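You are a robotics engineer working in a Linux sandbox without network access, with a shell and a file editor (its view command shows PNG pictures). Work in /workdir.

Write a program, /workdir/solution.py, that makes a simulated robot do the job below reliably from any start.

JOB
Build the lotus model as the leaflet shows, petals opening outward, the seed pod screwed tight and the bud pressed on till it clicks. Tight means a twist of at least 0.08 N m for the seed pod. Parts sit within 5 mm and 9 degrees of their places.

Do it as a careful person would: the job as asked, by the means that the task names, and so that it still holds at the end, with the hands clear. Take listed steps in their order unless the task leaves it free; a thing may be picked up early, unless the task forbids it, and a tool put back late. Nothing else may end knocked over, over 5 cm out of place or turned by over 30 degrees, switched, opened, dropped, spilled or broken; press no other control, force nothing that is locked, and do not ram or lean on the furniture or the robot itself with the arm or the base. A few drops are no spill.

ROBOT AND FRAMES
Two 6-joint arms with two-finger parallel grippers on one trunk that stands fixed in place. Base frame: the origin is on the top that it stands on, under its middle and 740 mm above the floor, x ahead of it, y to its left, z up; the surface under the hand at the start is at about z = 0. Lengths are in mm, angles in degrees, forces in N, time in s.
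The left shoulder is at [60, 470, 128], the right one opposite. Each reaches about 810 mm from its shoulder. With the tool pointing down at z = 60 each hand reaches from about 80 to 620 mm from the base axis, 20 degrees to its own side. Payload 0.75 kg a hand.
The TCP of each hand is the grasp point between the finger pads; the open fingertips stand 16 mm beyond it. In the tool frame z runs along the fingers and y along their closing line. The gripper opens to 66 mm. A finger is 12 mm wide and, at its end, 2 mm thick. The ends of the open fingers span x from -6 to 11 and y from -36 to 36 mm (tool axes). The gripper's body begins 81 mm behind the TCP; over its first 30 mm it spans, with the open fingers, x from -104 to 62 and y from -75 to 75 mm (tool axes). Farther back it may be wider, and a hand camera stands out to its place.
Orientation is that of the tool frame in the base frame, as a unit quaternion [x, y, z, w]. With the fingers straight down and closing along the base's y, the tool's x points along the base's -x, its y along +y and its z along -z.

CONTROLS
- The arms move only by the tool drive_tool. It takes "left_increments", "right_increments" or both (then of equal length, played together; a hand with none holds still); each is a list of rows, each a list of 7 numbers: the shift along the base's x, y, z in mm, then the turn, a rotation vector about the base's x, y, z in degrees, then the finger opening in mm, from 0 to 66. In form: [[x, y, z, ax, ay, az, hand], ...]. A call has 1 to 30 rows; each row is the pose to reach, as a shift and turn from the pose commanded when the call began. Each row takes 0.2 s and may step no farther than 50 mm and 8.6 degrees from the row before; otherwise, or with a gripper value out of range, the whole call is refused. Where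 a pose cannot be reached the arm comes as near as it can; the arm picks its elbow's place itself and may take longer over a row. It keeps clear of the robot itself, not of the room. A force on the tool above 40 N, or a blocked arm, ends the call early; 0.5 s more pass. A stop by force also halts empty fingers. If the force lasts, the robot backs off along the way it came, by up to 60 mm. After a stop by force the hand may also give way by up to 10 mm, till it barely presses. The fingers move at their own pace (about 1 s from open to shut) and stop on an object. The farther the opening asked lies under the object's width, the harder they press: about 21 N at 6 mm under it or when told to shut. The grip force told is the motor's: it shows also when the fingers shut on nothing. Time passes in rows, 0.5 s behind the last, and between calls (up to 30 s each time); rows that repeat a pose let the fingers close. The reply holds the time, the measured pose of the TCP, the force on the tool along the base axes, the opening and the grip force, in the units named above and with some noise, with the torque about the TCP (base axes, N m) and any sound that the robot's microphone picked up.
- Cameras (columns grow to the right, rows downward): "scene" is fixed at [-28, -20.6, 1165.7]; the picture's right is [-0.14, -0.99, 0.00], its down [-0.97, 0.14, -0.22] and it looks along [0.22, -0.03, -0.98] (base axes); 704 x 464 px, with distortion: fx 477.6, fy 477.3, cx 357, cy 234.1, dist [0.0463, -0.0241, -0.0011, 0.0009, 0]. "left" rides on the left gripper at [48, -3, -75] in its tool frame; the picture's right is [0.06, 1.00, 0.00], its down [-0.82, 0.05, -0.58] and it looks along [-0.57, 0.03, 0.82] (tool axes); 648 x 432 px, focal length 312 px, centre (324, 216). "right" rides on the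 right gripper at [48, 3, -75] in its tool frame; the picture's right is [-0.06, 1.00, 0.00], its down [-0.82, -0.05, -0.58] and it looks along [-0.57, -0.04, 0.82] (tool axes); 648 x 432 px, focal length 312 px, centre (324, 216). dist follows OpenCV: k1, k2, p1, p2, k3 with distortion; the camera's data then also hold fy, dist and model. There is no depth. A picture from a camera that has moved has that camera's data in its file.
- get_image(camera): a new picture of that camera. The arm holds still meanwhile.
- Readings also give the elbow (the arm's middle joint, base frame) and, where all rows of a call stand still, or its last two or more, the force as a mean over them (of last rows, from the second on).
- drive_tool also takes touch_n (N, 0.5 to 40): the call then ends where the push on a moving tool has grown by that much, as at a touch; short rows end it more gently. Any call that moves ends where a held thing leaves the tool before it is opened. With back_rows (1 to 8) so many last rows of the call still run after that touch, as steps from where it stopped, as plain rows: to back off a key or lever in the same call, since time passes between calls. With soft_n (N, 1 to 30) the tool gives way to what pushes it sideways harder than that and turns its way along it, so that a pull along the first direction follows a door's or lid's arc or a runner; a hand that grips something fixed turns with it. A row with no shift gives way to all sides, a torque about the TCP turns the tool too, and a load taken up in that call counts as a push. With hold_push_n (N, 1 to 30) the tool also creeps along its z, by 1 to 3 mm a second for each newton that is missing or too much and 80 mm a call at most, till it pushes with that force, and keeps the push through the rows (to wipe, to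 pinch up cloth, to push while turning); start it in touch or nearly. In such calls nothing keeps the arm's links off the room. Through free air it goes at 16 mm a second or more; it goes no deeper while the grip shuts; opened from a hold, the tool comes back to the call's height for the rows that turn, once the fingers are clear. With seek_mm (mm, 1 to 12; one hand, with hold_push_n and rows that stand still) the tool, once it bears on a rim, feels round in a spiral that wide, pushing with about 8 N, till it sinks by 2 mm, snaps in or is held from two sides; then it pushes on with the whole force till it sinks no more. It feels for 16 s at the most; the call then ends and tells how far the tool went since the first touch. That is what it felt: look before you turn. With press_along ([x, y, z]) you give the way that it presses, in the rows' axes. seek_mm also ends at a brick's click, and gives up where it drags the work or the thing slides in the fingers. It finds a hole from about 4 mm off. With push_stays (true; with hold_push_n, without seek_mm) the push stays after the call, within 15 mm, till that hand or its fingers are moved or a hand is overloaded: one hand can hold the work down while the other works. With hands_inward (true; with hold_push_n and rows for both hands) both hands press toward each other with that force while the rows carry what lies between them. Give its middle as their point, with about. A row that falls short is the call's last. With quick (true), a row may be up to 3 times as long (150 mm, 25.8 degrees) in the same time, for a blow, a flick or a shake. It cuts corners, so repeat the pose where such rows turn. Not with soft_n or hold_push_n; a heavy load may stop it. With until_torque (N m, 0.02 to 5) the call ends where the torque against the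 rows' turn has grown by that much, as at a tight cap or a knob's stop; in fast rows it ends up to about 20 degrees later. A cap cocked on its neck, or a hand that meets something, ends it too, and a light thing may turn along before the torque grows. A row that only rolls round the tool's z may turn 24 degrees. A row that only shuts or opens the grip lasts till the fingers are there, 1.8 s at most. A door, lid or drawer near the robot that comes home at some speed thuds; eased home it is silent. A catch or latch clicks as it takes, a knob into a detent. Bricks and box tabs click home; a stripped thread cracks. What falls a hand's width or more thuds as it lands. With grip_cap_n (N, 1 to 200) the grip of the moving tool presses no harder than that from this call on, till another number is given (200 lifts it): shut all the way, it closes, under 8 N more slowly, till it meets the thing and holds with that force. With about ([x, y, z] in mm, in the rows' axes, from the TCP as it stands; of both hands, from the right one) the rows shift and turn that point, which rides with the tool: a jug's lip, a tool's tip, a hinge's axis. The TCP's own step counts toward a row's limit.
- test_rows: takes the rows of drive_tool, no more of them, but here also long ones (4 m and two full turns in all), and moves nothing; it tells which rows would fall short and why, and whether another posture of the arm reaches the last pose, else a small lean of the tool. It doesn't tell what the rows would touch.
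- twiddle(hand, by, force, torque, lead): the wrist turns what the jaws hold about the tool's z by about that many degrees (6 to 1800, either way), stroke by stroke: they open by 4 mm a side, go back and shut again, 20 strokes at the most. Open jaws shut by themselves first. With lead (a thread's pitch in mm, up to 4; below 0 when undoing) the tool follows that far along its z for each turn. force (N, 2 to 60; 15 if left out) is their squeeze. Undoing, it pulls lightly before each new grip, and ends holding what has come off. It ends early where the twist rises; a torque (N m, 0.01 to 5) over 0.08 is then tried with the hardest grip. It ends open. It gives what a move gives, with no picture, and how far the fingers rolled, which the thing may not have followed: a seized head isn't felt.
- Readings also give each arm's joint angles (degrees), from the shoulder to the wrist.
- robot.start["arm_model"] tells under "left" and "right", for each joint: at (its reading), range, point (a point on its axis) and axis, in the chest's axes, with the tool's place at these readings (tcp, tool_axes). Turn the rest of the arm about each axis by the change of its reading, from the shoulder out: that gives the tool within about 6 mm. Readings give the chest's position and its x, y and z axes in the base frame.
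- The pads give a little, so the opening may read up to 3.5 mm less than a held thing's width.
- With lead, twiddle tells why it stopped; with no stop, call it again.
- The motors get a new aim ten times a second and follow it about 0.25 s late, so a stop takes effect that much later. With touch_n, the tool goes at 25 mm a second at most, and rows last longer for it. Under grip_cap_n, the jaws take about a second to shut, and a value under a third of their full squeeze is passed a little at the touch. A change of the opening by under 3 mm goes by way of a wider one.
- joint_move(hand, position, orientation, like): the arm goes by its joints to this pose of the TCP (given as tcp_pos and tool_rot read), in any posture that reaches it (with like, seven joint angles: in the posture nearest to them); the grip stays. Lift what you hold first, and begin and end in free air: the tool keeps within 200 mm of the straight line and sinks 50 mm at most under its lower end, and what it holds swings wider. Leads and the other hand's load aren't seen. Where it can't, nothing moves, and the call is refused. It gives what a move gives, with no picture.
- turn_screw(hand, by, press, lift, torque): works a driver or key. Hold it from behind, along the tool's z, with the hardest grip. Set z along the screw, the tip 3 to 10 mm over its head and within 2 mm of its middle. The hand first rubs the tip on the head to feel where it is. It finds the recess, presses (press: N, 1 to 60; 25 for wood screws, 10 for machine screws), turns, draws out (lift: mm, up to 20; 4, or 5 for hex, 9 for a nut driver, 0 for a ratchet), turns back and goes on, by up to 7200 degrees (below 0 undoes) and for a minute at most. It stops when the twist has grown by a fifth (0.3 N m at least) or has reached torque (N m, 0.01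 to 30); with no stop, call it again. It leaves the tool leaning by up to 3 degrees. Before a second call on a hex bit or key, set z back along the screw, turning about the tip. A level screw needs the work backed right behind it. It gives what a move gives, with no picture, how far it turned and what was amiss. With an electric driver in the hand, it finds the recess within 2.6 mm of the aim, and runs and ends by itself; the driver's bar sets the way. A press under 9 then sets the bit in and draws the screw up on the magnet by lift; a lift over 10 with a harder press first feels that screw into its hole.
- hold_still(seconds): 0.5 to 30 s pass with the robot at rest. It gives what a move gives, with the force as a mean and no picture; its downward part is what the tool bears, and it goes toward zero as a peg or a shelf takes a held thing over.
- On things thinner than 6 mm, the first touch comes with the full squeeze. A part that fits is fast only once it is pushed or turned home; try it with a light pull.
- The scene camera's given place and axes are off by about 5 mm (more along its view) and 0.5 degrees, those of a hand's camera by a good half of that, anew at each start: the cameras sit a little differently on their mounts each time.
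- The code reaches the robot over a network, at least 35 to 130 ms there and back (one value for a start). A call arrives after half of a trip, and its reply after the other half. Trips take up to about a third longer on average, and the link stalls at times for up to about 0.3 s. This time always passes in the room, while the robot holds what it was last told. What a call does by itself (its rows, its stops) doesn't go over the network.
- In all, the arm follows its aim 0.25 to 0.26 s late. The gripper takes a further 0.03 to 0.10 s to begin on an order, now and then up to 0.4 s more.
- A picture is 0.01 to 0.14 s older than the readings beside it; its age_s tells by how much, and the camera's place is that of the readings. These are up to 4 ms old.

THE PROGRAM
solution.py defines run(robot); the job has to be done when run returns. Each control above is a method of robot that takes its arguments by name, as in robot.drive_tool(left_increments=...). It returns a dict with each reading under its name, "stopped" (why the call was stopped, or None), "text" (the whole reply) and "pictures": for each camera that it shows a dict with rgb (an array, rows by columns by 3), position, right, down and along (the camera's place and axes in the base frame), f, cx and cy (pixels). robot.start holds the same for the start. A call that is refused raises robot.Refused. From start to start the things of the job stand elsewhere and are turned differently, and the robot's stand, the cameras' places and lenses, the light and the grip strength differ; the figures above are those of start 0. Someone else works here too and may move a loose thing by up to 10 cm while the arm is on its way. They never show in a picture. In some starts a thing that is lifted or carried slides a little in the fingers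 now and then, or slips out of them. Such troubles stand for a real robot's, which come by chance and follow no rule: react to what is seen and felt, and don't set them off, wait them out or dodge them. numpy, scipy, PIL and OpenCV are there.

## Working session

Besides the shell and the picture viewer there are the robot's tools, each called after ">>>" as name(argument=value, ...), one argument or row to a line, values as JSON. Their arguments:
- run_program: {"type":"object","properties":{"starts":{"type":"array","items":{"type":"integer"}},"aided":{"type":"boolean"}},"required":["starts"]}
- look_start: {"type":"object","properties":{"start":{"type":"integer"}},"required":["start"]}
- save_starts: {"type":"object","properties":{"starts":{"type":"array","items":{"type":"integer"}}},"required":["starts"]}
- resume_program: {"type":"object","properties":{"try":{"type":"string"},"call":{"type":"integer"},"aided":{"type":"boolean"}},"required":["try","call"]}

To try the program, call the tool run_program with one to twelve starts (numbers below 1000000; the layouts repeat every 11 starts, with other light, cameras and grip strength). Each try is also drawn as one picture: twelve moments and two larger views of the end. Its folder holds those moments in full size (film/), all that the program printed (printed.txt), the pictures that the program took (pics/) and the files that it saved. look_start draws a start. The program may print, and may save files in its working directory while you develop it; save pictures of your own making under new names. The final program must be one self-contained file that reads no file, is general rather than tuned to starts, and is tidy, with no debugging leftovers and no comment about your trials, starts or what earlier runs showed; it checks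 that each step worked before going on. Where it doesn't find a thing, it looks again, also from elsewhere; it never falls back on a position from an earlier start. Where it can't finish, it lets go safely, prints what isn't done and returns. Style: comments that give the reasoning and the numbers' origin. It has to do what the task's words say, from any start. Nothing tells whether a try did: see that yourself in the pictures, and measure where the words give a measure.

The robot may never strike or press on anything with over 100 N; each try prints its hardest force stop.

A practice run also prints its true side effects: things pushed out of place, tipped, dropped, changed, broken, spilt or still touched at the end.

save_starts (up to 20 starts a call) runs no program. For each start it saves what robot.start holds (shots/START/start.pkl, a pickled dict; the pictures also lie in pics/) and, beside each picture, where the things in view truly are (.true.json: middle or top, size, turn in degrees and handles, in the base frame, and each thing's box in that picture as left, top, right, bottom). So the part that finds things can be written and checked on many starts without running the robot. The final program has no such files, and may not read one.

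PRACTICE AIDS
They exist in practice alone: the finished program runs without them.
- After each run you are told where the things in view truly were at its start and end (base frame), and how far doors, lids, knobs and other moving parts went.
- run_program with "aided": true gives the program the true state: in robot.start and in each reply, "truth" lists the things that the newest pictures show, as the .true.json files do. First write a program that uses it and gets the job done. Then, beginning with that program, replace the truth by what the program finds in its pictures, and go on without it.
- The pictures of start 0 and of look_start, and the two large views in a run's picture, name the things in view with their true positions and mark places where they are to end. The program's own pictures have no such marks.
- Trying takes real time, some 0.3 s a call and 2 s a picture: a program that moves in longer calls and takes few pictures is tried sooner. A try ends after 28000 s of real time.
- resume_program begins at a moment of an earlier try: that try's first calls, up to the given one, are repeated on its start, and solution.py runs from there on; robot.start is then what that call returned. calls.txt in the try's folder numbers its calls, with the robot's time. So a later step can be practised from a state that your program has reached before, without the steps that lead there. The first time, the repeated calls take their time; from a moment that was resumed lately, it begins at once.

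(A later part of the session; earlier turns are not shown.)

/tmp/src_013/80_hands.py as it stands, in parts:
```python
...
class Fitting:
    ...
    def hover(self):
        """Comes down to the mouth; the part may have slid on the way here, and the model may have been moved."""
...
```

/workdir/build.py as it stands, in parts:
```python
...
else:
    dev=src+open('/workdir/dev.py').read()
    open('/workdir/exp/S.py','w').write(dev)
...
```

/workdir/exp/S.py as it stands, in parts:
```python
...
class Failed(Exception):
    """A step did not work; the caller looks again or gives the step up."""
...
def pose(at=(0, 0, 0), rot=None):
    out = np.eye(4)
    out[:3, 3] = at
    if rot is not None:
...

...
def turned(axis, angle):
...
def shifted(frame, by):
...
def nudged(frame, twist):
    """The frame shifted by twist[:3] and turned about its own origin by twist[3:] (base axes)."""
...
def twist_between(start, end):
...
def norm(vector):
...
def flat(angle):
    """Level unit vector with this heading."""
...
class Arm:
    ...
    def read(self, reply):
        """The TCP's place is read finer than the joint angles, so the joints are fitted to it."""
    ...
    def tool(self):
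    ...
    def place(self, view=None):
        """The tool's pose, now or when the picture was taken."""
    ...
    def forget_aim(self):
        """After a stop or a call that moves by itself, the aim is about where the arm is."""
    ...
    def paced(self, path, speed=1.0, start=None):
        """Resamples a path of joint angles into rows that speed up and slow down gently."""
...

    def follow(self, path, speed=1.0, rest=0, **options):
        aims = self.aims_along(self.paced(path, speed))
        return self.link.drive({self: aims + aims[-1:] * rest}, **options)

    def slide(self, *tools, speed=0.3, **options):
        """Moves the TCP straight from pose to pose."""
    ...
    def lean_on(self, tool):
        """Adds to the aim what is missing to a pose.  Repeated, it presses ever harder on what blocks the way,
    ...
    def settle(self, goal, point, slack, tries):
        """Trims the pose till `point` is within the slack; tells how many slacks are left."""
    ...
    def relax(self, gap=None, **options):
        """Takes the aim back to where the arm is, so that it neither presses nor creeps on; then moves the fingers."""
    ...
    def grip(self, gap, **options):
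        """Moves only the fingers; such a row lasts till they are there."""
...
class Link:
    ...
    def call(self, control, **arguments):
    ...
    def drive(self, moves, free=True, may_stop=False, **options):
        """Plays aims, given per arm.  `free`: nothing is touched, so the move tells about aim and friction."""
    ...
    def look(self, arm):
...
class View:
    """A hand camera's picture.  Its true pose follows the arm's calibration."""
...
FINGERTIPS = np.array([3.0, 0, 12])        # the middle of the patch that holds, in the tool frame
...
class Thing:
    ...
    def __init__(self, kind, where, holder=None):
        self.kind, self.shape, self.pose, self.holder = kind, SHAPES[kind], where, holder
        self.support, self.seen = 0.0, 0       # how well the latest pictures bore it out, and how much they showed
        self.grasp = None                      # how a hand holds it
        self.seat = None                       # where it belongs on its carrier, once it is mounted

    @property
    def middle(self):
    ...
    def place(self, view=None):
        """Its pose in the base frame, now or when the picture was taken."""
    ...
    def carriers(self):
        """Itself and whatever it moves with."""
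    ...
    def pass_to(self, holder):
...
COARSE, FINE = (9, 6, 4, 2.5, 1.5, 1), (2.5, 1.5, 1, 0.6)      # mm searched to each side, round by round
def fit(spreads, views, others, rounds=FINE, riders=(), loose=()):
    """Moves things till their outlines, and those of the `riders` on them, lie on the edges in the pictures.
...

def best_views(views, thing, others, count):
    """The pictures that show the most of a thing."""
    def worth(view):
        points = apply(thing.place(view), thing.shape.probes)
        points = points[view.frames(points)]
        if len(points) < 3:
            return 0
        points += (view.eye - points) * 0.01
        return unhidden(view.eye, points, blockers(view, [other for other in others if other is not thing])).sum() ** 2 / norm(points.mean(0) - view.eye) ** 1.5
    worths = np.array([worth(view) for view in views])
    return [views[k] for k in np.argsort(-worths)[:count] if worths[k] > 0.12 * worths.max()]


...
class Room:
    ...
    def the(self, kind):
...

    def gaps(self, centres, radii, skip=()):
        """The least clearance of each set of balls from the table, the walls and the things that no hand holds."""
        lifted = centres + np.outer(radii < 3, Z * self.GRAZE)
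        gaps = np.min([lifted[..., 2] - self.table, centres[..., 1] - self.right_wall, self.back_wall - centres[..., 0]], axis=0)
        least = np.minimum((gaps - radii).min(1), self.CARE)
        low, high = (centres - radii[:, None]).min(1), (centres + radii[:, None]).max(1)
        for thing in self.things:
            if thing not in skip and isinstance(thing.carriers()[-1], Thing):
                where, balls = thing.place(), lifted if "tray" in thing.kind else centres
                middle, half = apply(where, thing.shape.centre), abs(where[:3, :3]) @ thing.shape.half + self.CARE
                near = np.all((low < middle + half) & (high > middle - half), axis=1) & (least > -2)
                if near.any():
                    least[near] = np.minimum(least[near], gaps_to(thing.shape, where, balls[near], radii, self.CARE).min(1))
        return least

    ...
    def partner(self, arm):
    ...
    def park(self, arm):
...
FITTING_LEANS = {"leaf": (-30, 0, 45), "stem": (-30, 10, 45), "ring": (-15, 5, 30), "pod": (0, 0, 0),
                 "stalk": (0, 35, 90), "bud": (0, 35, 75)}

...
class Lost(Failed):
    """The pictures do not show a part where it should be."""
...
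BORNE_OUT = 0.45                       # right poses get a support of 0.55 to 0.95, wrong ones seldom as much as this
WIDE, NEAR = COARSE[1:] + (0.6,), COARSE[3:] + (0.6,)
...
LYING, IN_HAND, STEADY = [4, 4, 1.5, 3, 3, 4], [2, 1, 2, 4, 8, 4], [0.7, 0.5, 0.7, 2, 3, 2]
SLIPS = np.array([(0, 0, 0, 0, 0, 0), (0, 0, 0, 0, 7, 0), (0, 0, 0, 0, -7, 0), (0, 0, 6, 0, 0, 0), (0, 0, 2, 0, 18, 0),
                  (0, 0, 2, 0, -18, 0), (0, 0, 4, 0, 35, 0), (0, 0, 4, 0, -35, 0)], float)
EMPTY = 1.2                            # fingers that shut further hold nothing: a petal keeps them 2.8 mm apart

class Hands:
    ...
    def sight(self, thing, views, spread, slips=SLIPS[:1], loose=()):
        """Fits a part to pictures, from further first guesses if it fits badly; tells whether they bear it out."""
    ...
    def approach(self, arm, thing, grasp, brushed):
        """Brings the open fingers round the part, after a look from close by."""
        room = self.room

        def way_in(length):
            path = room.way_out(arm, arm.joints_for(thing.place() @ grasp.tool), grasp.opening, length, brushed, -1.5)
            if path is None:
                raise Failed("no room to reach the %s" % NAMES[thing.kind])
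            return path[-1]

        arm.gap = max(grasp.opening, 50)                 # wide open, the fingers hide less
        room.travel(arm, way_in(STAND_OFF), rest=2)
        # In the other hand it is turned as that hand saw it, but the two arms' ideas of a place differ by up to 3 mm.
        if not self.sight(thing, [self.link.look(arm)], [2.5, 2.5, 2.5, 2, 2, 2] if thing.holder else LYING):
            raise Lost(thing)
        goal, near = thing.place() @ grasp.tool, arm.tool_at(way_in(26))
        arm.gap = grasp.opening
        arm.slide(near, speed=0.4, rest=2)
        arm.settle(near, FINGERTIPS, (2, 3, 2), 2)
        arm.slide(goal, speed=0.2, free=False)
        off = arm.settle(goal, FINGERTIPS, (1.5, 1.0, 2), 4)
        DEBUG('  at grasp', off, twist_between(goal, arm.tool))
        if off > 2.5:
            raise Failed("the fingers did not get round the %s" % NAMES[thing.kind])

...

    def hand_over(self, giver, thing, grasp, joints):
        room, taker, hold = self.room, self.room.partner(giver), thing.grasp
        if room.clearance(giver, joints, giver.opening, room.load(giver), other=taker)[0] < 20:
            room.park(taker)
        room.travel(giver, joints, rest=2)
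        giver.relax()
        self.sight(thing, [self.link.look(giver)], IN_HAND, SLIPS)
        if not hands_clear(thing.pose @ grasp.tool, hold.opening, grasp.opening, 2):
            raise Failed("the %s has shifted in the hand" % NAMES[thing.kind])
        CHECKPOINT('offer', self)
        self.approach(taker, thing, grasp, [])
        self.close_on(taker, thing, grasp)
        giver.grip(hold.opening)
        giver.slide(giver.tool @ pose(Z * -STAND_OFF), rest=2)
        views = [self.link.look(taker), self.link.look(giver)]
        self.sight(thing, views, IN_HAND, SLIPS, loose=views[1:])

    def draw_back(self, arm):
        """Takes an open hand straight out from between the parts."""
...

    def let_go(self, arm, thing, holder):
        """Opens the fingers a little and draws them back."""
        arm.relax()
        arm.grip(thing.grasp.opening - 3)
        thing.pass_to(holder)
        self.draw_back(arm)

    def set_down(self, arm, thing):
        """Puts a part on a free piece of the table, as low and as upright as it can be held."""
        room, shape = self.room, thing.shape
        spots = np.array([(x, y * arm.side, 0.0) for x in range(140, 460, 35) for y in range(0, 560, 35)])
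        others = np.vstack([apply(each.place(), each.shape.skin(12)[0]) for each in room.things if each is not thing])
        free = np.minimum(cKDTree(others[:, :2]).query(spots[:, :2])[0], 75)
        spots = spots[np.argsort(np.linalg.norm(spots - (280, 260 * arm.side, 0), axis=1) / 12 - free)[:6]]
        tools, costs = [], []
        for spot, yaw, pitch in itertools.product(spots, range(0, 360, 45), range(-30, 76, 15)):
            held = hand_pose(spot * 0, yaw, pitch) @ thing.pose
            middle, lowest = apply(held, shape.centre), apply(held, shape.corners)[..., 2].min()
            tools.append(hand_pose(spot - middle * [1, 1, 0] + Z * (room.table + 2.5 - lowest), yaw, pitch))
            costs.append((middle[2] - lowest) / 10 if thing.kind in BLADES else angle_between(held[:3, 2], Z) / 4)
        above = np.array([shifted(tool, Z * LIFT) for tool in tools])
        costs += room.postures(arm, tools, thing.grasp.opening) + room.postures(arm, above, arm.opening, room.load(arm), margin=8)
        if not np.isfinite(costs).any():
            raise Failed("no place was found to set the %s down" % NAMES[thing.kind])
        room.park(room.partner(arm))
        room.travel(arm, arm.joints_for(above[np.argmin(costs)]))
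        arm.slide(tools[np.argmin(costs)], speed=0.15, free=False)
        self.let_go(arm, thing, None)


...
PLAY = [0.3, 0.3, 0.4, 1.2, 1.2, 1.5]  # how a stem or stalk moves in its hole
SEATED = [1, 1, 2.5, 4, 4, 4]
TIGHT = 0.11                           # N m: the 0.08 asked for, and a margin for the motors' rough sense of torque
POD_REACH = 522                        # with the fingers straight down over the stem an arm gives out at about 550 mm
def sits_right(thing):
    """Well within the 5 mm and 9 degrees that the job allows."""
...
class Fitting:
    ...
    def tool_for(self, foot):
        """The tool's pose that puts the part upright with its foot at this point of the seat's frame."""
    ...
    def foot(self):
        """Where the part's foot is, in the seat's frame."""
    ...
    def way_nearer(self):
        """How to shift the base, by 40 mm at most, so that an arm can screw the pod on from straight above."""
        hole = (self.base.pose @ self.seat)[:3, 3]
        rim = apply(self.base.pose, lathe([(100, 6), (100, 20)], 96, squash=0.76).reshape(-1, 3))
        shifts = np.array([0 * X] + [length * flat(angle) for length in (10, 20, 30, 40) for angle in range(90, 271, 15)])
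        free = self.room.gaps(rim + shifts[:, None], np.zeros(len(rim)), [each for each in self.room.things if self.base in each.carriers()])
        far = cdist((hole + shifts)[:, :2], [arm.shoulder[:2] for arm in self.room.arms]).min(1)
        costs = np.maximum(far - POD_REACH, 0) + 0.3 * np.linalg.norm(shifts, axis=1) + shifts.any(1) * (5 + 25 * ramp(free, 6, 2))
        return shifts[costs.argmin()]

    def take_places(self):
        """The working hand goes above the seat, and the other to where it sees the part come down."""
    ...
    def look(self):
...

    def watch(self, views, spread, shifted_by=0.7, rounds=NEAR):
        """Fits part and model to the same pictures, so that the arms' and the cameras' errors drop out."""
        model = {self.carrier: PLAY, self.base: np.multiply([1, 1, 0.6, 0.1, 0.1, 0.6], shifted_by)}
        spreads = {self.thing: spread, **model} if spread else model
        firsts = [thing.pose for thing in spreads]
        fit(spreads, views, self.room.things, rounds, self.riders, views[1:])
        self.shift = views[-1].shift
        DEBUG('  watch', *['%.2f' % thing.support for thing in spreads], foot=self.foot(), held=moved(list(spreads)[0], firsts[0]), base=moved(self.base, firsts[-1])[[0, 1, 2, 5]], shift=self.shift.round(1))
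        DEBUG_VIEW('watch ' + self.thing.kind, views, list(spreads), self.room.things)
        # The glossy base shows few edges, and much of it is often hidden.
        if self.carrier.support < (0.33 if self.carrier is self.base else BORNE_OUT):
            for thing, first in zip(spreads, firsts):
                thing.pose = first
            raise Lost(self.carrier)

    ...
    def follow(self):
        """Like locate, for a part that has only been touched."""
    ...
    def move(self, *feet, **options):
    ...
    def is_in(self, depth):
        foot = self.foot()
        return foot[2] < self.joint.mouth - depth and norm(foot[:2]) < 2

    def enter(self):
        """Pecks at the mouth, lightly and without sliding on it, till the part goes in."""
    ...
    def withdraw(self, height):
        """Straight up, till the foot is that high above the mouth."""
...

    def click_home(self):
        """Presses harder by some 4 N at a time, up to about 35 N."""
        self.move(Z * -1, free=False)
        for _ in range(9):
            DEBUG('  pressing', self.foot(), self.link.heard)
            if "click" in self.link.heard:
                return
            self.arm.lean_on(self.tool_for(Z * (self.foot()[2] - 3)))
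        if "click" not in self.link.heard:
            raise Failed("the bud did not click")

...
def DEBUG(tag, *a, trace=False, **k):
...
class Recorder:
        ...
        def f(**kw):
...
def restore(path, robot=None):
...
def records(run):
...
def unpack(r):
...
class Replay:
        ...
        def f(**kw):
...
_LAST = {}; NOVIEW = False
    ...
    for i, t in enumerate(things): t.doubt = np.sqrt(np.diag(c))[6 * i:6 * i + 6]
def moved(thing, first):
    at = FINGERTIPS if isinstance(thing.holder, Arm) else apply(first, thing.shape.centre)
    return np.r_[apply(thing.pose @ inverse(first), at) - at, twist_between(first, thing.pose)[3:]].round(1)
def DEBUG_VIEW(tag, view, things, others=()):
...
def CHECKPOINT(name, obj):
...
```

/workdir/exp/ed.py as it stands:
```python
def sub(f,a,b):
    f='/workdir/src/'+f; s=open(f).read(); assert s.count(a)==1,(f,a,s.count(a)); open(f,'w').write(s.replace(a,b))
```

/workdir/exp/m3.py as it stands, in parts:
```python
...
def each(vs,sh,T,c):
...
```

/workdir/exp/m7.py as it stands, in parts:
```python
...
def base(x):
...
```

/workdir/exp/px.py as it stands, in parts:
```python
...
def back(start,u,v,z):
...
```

```bash
cd /workdir/exp && python3 - <<'EOF'
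from ed import sub
# ---- slips
sub('80_hands.py','''SLIPS = np.array([(0, 0, 0, 0, 0, 0), (0, 0, 0, 0, 7, 0), (0, 0, 0, 0, -7, 0), (0, 0, 6, 0, 0, 0), (0, 0, 2, 0, 18, 0),
                  (0, 0, 2, 0, -18, 0), (0, 0, 4, 0, 35, 0), (0, 0, 4, 0, -35, 0)], float)''',
'''SLIPS = np.array([(0, 0, 0, 0, 0, 0), (0, 0, 0, 0, 7, 0), (0, 0, 0, 0, -7, 0), (0, 0, 6, 0, 0, 0), (0, 0, 2, 0, 18, 0),
                  (0, 0, 2, 0, -18, 0), (0, 0, 0, 0, 0, 16), (0, 0, 0, 0, 0, -16), (0, 0, 2, 14, 0, 0), (0, 0, 2, -14, 0, 0),
                  (0, 0, 4, 0, 35, 0), (0, 0, 4, 0, -35, 0)], float)''')
sub('80_hands.py','''        off = arm.settle(goal, FINGERTIPS, (1.5, 1.0, 2), 4)
''','''        blocked = norm(twist_between(goal, arm.tool)[:3]) > 6          # then trimming would only press harder
        off = arm.settle(goal, FINGERTIPS, (1.5, 1.0, 2), 0 if blocked else 4)
''')
sub('80_hands.py','''    def hand_over(self, giver''','''    def drag(self, arm, thing, touch, shift):
        """Draws a petal over the table under the shut fingertips, which grip it better than the table does."""
        self.room.park(self.room.partner(arm))
        self.approach(arm, thing, touch, [thing])
        pressed = shifted(thing.place() @ touch.tool, Z * -3.5)        # some 5 N
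        arm.slide(pressed, shifted(pressed, shift), speed=0.12, free=False)
        thing.pose = shifted(thing.pose, shift)
        self.draw_back(arm)

    def hand_over(self, giver''')
# ---- watching
a=open('/workdir/src/80_hands.py').read(); i=a.index('    def watch(self'); j=a.index('    def follow(self')
a=a[:i]+'''    def watch(self, views, spread, shifted_by=0.7, rounds=NEAR, riders=()):
        """Fits part and model to the same pictures, so that the arms' and the cameras' errors drop out."""
        model = {self.carrier: PLAY, self.base: np.multiply([1, 1, 0.6, 0.1, 0.1, 0.6], shifted_by)}
        spreads = {self.thing: spread, **model} if spread else model
        DEBUG_FIRSTS(spreads)
        fit(spreads, views, self.room.things, rounds, riders or self.riders, views[1:])
        self.shift = views[-1].shift
        DEBUG('  watch', *['%.2f' % thing.support for thing in spreads], foot=self.foot(), held=moved(list(spreads)[0], _LAST['firsts'][0]), base=moved(self.base, _LAST['firsts'][-1])[[0, 1, 2, 5]], shift=self.shift.round(1))
        DEBUG_VIEW('watch ' + self.thing.kind, views, list(spreads), self.room.things)

    def locate(self):
        """The part may have slid on the way here, and the model may have been moved."""
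        views, model = self.look(), self.room.model()
        firsts = self.base.pose, self.carrier.pose
        self.watch(views, None, 4, COARSE, model)
        DEBUG('  model', joint_support(model))
        if joint_support(model) < MODEL_SEEN:
            self.base.pose, self.carrier.pose = firsts
            raise Lost(self.base)
        if not self.hands.sight(self.thing, views, IN_HAND, SLIPS, views[1:]):
            raise Lost(self.thing)
        self.watch(views, STEADY)

'''+a[j:]
i=a.index('    def click_home(self'); 
a=a[:i]+'''    def clicked(self):
        return self.thing.kind == "bud" and any(sound in self.link.heard for sound in ("click", "snap"))

    def click_home(self):
        """Presses harder by some 4 N at a time, up to about 35 N; the bud mostly snaps on at 5 to 8."""
        self.move(Z * -1, free=False)
        for _ in range(9):
            DEBUG('  pressing', self.foot(), self.link.heard)
            if self.clicked():
                return
            self.arm.lean_on(self.tool_for(Z * (self.foot()[2] - 3)))
        if not self.clicked():
            raise Failed("the bud did not click")

    def watch_pod(self, height):
        """The pod stays on the stud, however the hand has risen or sunk round it."""
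        self.thing.holder, self.thing.pose = self.carrier, self.seat @ pose(Z * height)
        self.watch(self.look(), [0.4, 0.4, 1.2, 1, 1, 0.1], 1.5)
        return float(np.clip(self.foot()[2], 0, self.joint.mouth))

    def regrip(self, height):
        """Opens, rolls the wrist back and takes hold again, lightly and right on the pod's axis; tells its height."""
        arm, thing = self.arm, self.thing
        arm.relax(44, grip_cap_n=200)
        arm.follow([np.r_[arm.joints[:5], -150]], rest=1)
        height = self.watch_pod(height)
        upright = self.carrier.place() @ self.seat @ pose(Z * height)
        goal = min((upright @ turned(Z, yaw) @ thing.grasp.tool for yaw in range(360)), key=lambda tool: -tool[:3, 0] @ arm.tool[:3, 0])
        with contextlib.suppress(Failed):       # near its full stretch the arm gets only so close
            arm.settle(goal, FINGERTIPS, (0.9, 1.5, 1.5), 4)
        arm.relax(0, grip_cap_n=8)
        if abs(arm.opening - thing.grasp.width) > 5:
            raise Lost(thing)
        return height

    def screw_home(self):
        """Turns the pod down in strokes of the wrist, some eight of 300 degrees, and then tightens it."""
        arm, height, stops = self.arm, self.foot()[2], 0
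        for stroke in range(16):
            aims = [np.r_[arm.aim[:5], each[5]] for each in arm.paced([np.r_[arm.joints[:5], 150]])]
            stopped = self.link.drive({arm: aims}, free=False, may_stop=True, until_torque=0.06)["stopped"]
            DEBUG('  stroke', stroke, arm.joints[5], height, arm.opening, arm.tool[2, 3])
            height, stops = max(0, height - 0.7), (stops + 1) * bool(stopped)       # the thread's pitch is 1 mm
            if stopped and (self.watch_pod(height) < 1.5 or stops > 2):
                break
            height = self.regrip(height)
        else:
            raise Failed("the seed pod does not come down on its thread")
        CHECKPOINT('snug', self)
        for _ in range(4):
            reply = self.link.call("twiddle", hand=arm.name, by=60, force=15, torque=TIGHT, lead=1.0)
            DEBUG('  twiddle', reply['stopped'])
            arm.forget_aim()
            arm.grip(44, grip_cap_n=200)
            if "rose to the torque" in str(reply["stopped"]):
                return
        raise Failed("the seed pod does not get tight")

    def run(self):
        """Tells whether the pictures show the part in its seat afterwards."""
        arm, thing = self.arm, self.thing
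        self.take_places()
        CHECKPOINT('hover', self)
        self.locate()
        self.link.heard, fast = "", False
        try:
            self.enter()
            fast = thing.kind in ("pod", "bud")
            if fast:
                self.screw_home() if thing.kind == "pod" else self.click_home()
        except Failed as trouble:
            DEBUG('  fitting failed', trouble, fast, trace=True)
            if not (fast or self.clicked()):
                self.withdraw(4)
                self.move(self.joint.way[0])
                raise
            # Lifting a part that has caught would draw its carrier out of the base.
            thing.flaw = None if self.clicked() else str(trouble)
        if self.drag.any():
            start = arm.tool
            arm.slide(shifted(start, self.drag), speed=0.08, free=False)
            self.base.pose = shifted(self.base.pose, (arm.tool - start)[:3, 3] * [1, 1, 0])
        arm.relax(thing.grasp.opening - 3, grip_cap_n=200)
        thing.holder, thing.pose, thing.seat = self.carrier, self.seat, self.seat
        self.hands.draw_back(arm)
        self.watch(self.look(), SEATED, 4 if self.drag.any() or thing.kind == "pod" else 1.5, WIDE)
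        return sits_right(thing) and thing.support > BORNE_OUT
'''
open('/workdir/src/80_hands.py','w').write(a)
sub('80_hands.py','''    def let_go(self, arm, thing, holder):
        """Opens the fingers a little and draws them back."""
        arm.relax()
        arm.grip(thing.grasp.opening - 3)
        thing.pass_to(holder)
        self.draw_back(arm)

''','')
sub('80_hands.py','''        self.let_go(arm, thing, None)
''','''        arm.relax(thing.grasp.opening - 3)
        thing.pass_to(None)
        self.draw_back(arm)
''')
sub('80_hands.py','norm(foot[:2]) < 2\n','norm(foot[:2]) < 3.5\n')
sub('80_hands.py','''TIGHT = 0.11 ''','''MODEL_SEEN = 0.4
TIGHT = 0.12 ''')
sub('80_hands.py','''[each for each in self.room.things if self.base in each.carriers()])''','self.room.model())')
sub('60_room.py','''    def gaps(self, centres''','''    def model(self):
        """The base and all that is mounted on it."""
        return [thing for thing in self.things if thing.carriers()[-1].__class__ is Thing and thing.carriers()[-1].kind == "base"]

    def gaps(self, centres''')
sub('60_room.py','''if thing.carriers()[-1].__class__ is Thing and thing.carriers()[-1].kind == "base"]''','''if self.the("base") in thing.carriers()]''')
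sub('50_seeing.py','''def best_views(''','''def joint_support(things):
    """The share of all their contours that the latest fit bore out."""
    return sum(thing.support * max(thing.seen, 40) for thing in things) / max(sum(thing.seen for thing in things), 40)


def best_views(''')
sub('50_seeing.py','''        self.seat = None                       # where it belongs on its carrier, once it is mounted
''','''        self.seat = None                       # where it belongs on its carrier, once it is mounted
        self.flaw = None                       # what is amiss with it there
''')
sub('70_grasps.py','"stalk": (0, 35, 90)','"stalk": (0, 25, 30)')
s=open('/workdir/dev.py').read()
s=s.replace("def moved(thing, first):","def DEBUG_FIRSTS(spreads): _LAST['firsts'] = [t.pose for t in spreads]\ndef moved(thing, first):")
open('/workdir/dev.py','w').write(s)
EOF
cd ..; python3 build.py; cat > exp/v1.py <<'EOF'
"""model validation at recorded hovers"""
import sys; sys.path.insert(0,'/workdir/exp')
from S import *
import S,glob,time
S.DEBUG=lambda *a,**k:0
run=sys.argv[1]; cks={int(f.split('/')[-1][:4]):f for f in glob.glob('/workdir/runs/%s/ck/*hover.ck'%run)}
start,g=records(run); pics={}
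for n,(name,kw,r) in enumerate(g,1):
    for k in (1,2):
        if n-k in cks and name=='get_image': pics.setdefault(n-k,[]).append((kw['camera'],r))
rng=np.random.default_rng(0)
for n in sorted(cks)[::int(sys.argv[2])]:
    out=[]; ref=None
    for d in (0,8,16,30,60):
        F=restore(cks[n]); arms={a.name:a for a in F.link.arms}
        views=[View(arms[c],unpack(r)['pictures'][c]) for c,r in pics[n]]
        F.base.pose=nudged(F.base.pose,np.r_[flat(rng.uniform(0,360))*d,0,0,0]); t0=time.process_time()
        model=F.room.model(); F.watch(views,None,4,COARSE,model); at=(F.carrier.place()@F.seat)[:3,3]
        if ref is None: ref=at
        out.append('%.2f(%.0f)'%(joint_support(model),norm(at-ref)))
    print(run,n,F.thing.kind,len(views),*out,'%.1fs'%(time.process_time()-t0),sum(t.seen for t in model),flush=True)
EOF
export OMP_NUM_THREADS=1 OPENBLAS_NUM_THREADS=1; (python3 exp/v1.py 014_start36 2 > /tmp/p1.txt 2>&1; python3 exp/v1.py 014_start32 2 >> /tmp/p1.txt 2>&1) & (python3 exp/v1.py 014_start30 2 > /tmp/p2.txt 2>&1;python3 exp/v1.py 014_start29 2 >> /tmp/p2.txt 2>&1); wait; cat /tmp/p1.txt /tmp/p2.txt
```

```text
014_start36 75 leaf 2 0.72(0) 0.71(0) 0.07(13) 0.09(29) 0.08(62) 0.1s 177
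014_start36 132 ring 2 0.80(0) 0.79(0) 0.44(11) 0.13(26) 0.07(56) 0.1s 570
014_start36 330 large 2 0.74(0) 0.75(0) 0.16(12) 0.10(34) 0.08(59) 0.2s 549
014_start36 420 large 2 0.66(0) 0.66(0) 0.36(1) 0.07(28) 0.06(58) 0.4s 761
014_start36 529 large 2 0.61(0) 0.62(0) 0.29(6) 0.14(28) 0.10(58) 0.4s 488
014_start36 640 small 2 0.57(0) 0.57(0) 0.16(14) 0.15(31) 0.11(60) 0.6s 818
014_start36 729 small 2 0.55(0) 0.55(0) 0.17(14) 0.11(28) 0.10(56) 0.7s 1010
014_start36 827 small 2 0.58(0) 0.58(0) 0.18(13) 0.12(32) 0.10(60) 0.6s 484
014_start36 888 small 2 0.59(0) 0.59(0) 0.14(11) 0.11(32) 0.07(64) 0.5s 445
014_start36 1070 small 2 0.60(0) 0.60(0) 0.40(8) 0.15(31) 0.11(62) 1.0s 981
014_start36 1120 small 2 0.58(0) 0.59(0) 0.14(12) 0.16(32) 0.12(60) 0.8s 703
014_start36 1215 stalk 2 0.50(0) 0.50(0) 0.16(15) 0.11(29) 0.14(60) 1.0s 967
014_start36 1276 bud 2 0.63(0) 0.64(0) 0.63(4) 0.15(32) 0.09(63) 0.7s 470
014_start36 1357 bud 2 0.54(0) 0.54(1) 0.19(11) 0.14(32) 0.15(61) 0.7s 442
014_start36 1542 stalk 2 0.35(0) 0.32(7) 0.35(12) 0.19(25) 0.13(64) 0.7s 613
014_start36 1691 stalk 2 0.43(0) 0.42(2) 0.29(5) 0.18(24) 0.12(63) 0.7s 514
014_start32 74 leaf 2 0.68(0) 0.68(0) 0.13(12) 0.09(28) 0.10(61) 0.0s 125
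014_start32 134 ring 2 0.81(0) 0.81(0) 0.47(12) 0.15(26) 0.10(59) 0.1s 570
014_start32 309 large 2 0.77(0) 0.77(0) 0.21(9) 0.13(33) 0.08(63) 0.4s 511
014_start32 402 large 2 0.74(0) 0.74(0) 0.46(2) 0.10(30) 0.09(56) 0.3s 482
014_start32 523 large 2 0.69(0) 0.69(0) 0.21(9) 0.13(29) 0.11(63) 0.4s 369
014_start32 644 small 2 0.66(0) 0.66(0) 0.42(9) 0.14(31) 0.11(61) 0.5s 704
014_start32 734 small 2 0.50(0) 0.49(0) 0.25(5) 0.14(28) 0.09(59) 0.5s 621
014_start32 851 small 2 0.69(0) 0.69(0) 0.19(12) 0.15(30) 0.13(59) 0.6s 699
014_start30 74 leaf 2 0.57(0) 0.55(1) 0.30(4) 0.10(30) 0.07(60) 0.0s 162
014_start30 131 ring 2 0.78(0) 0.78(0) 0.32(13) 0.13(30) 0.14(58) 0.2s 627
014_start30 278 large 2 0.78(0) 0.78(0) 0.22(12) 0.13(29) 0.12(69) 0.2s 144
014_start30 363 large 2 0.69(0) 0.69(0) 0.14(10) 0.13(27) 0.08(60) 0.3s 471
014_start30 473 large 2 0.49(0) 0.44(1) 0.14(10) 0.10(31) 0.08(63) 0.3s 398
014_start30 620 small 2 0.67(0) 0.67(0) 0.21(14) 0.14(30) 0.11(61) 0.6s 963
014_start30 712 small 2 0.56(0) 0.55(0) 0.22(4) 0.14(30) 0.10(61) 0.6s 548
014_start30 807 small 2 0.52(0) 0.52(0) 0.18(7) 0.12(27) 0.13(62) 0.7s 782
014_start30 950 stalk 2 0.50(0) 0.50(0) 0.30(19) 0.17(25) 0.13(55) 0.5s 342
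014_start30 1013 bud 2 0.56(0) 0.55(0) 0.15(12) 0.14(29) 0.10(62) 0.7s 452
014_start30 1105 stalk 2 0.51(0) 0.51(1) 0.50(4) 0.11(32) 0.14(60) 0.4s 234
014_start30 1157 stalk 2 0.52(0) 0.51(0) 0.44(10) 0.24(23) 0.12(61) 0.7s 624
014_start30 1243 stalk 2 0.39(0) 0.37(0) 0.29(9) 0.20(30) 0.15(53) 0.6s 567
014_start29 75 leaf 2 0.74(0) 0.74(0) 0.59(2) 0.11(30) 0.09(55) 0.0s 163
014_start29 134 ring 2 0.81(0) 0.81(0) 0.36(13) 0.10(28) 0.17(62) 0.1s 536
014_start29 290 large 2 0.76(0) 0.76(0) 0.20(14) 0.15(32) 0.11(64) 0.3s 621
014_start29 378 large 2 0.74(0) 0.75(0) 0.16(9) 0.15(33) 0.11(60) 0.2s 296
014_start29 490 large 2 0.75(0) 0.75(0) 0.28(4) 0.11(28) 0.14(56) 0.3s 380
014_start29 653 small 2 0.69(0) 0.69(0) 0.21(9) 0.11(31) 0.08(62) 0.6s 678
014_start29 748 small 2 0.65(0) 0.65(0) 0.20(14) 0.17(29) 0.14(59) 0.6s 701
014_start29 842 small 2 0.74(0) 0.74(0) 0.19(4) 0.12(30) 0.14(64) 0.7s 790
014_start29 928 stalk 2 0.61(0) 0.61(1) 0.57(3) 0.12(26) 0.16(55) 0.3s 123
014_start29 972 stalk 2 0.62(0) 0.63(1) 0.58(4) 0.14(29) 0.11(61) 0.5s 398
014_start29 1034 bud 2 0.63(0) 0.63(0) 0.19(21) 0.16(35) 0.11(58) 0.5s 385
014_start29 1161 bud 2 0.56(0) 0.40(2) 0.27(16) 0.20(22) 0.12(52) 0.6s 585
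```

```bash
cd /workdir; wc -l src/*; cat build.py; cat exp/full.py
```

```text
    27 src/00_head.py
    84 src/10_geometry.py
   313 src/20_arm.py
   212 src/30_calib.py
   113 src/40_shape.py
   102 src/45_parts.py
   231 src/50_seeing.py
   179 src/55_finding.py
   242 src/60_room.py
    93 src/70_grasps.py
   156 src/75_plan.py
   384 src/80_hands.py
   210 src/90_job.py
  2346 total
import sys, glob, re
src=''.join(open(f).read() for f in sorted(glob.glob('/workdir/src/*.py')))
arg=sys.argv[1] if len(sys.argv)>1 else None
if arg=='final':
    src=re.sub(r'(?m)^\s*(DEBUG\w*|CHECKPOINT)\(.*\n','',src)
    open('/workdir/solution.py','w').write(src.rstrip()+'\n')
else:
    dev=src+open('/workdir/dev.py').read()
    open('/workdir/exp/S.py','w').write(dev)
    if arg: open('/workdir/solution.py','w').write(dev+open(arg).read())
```

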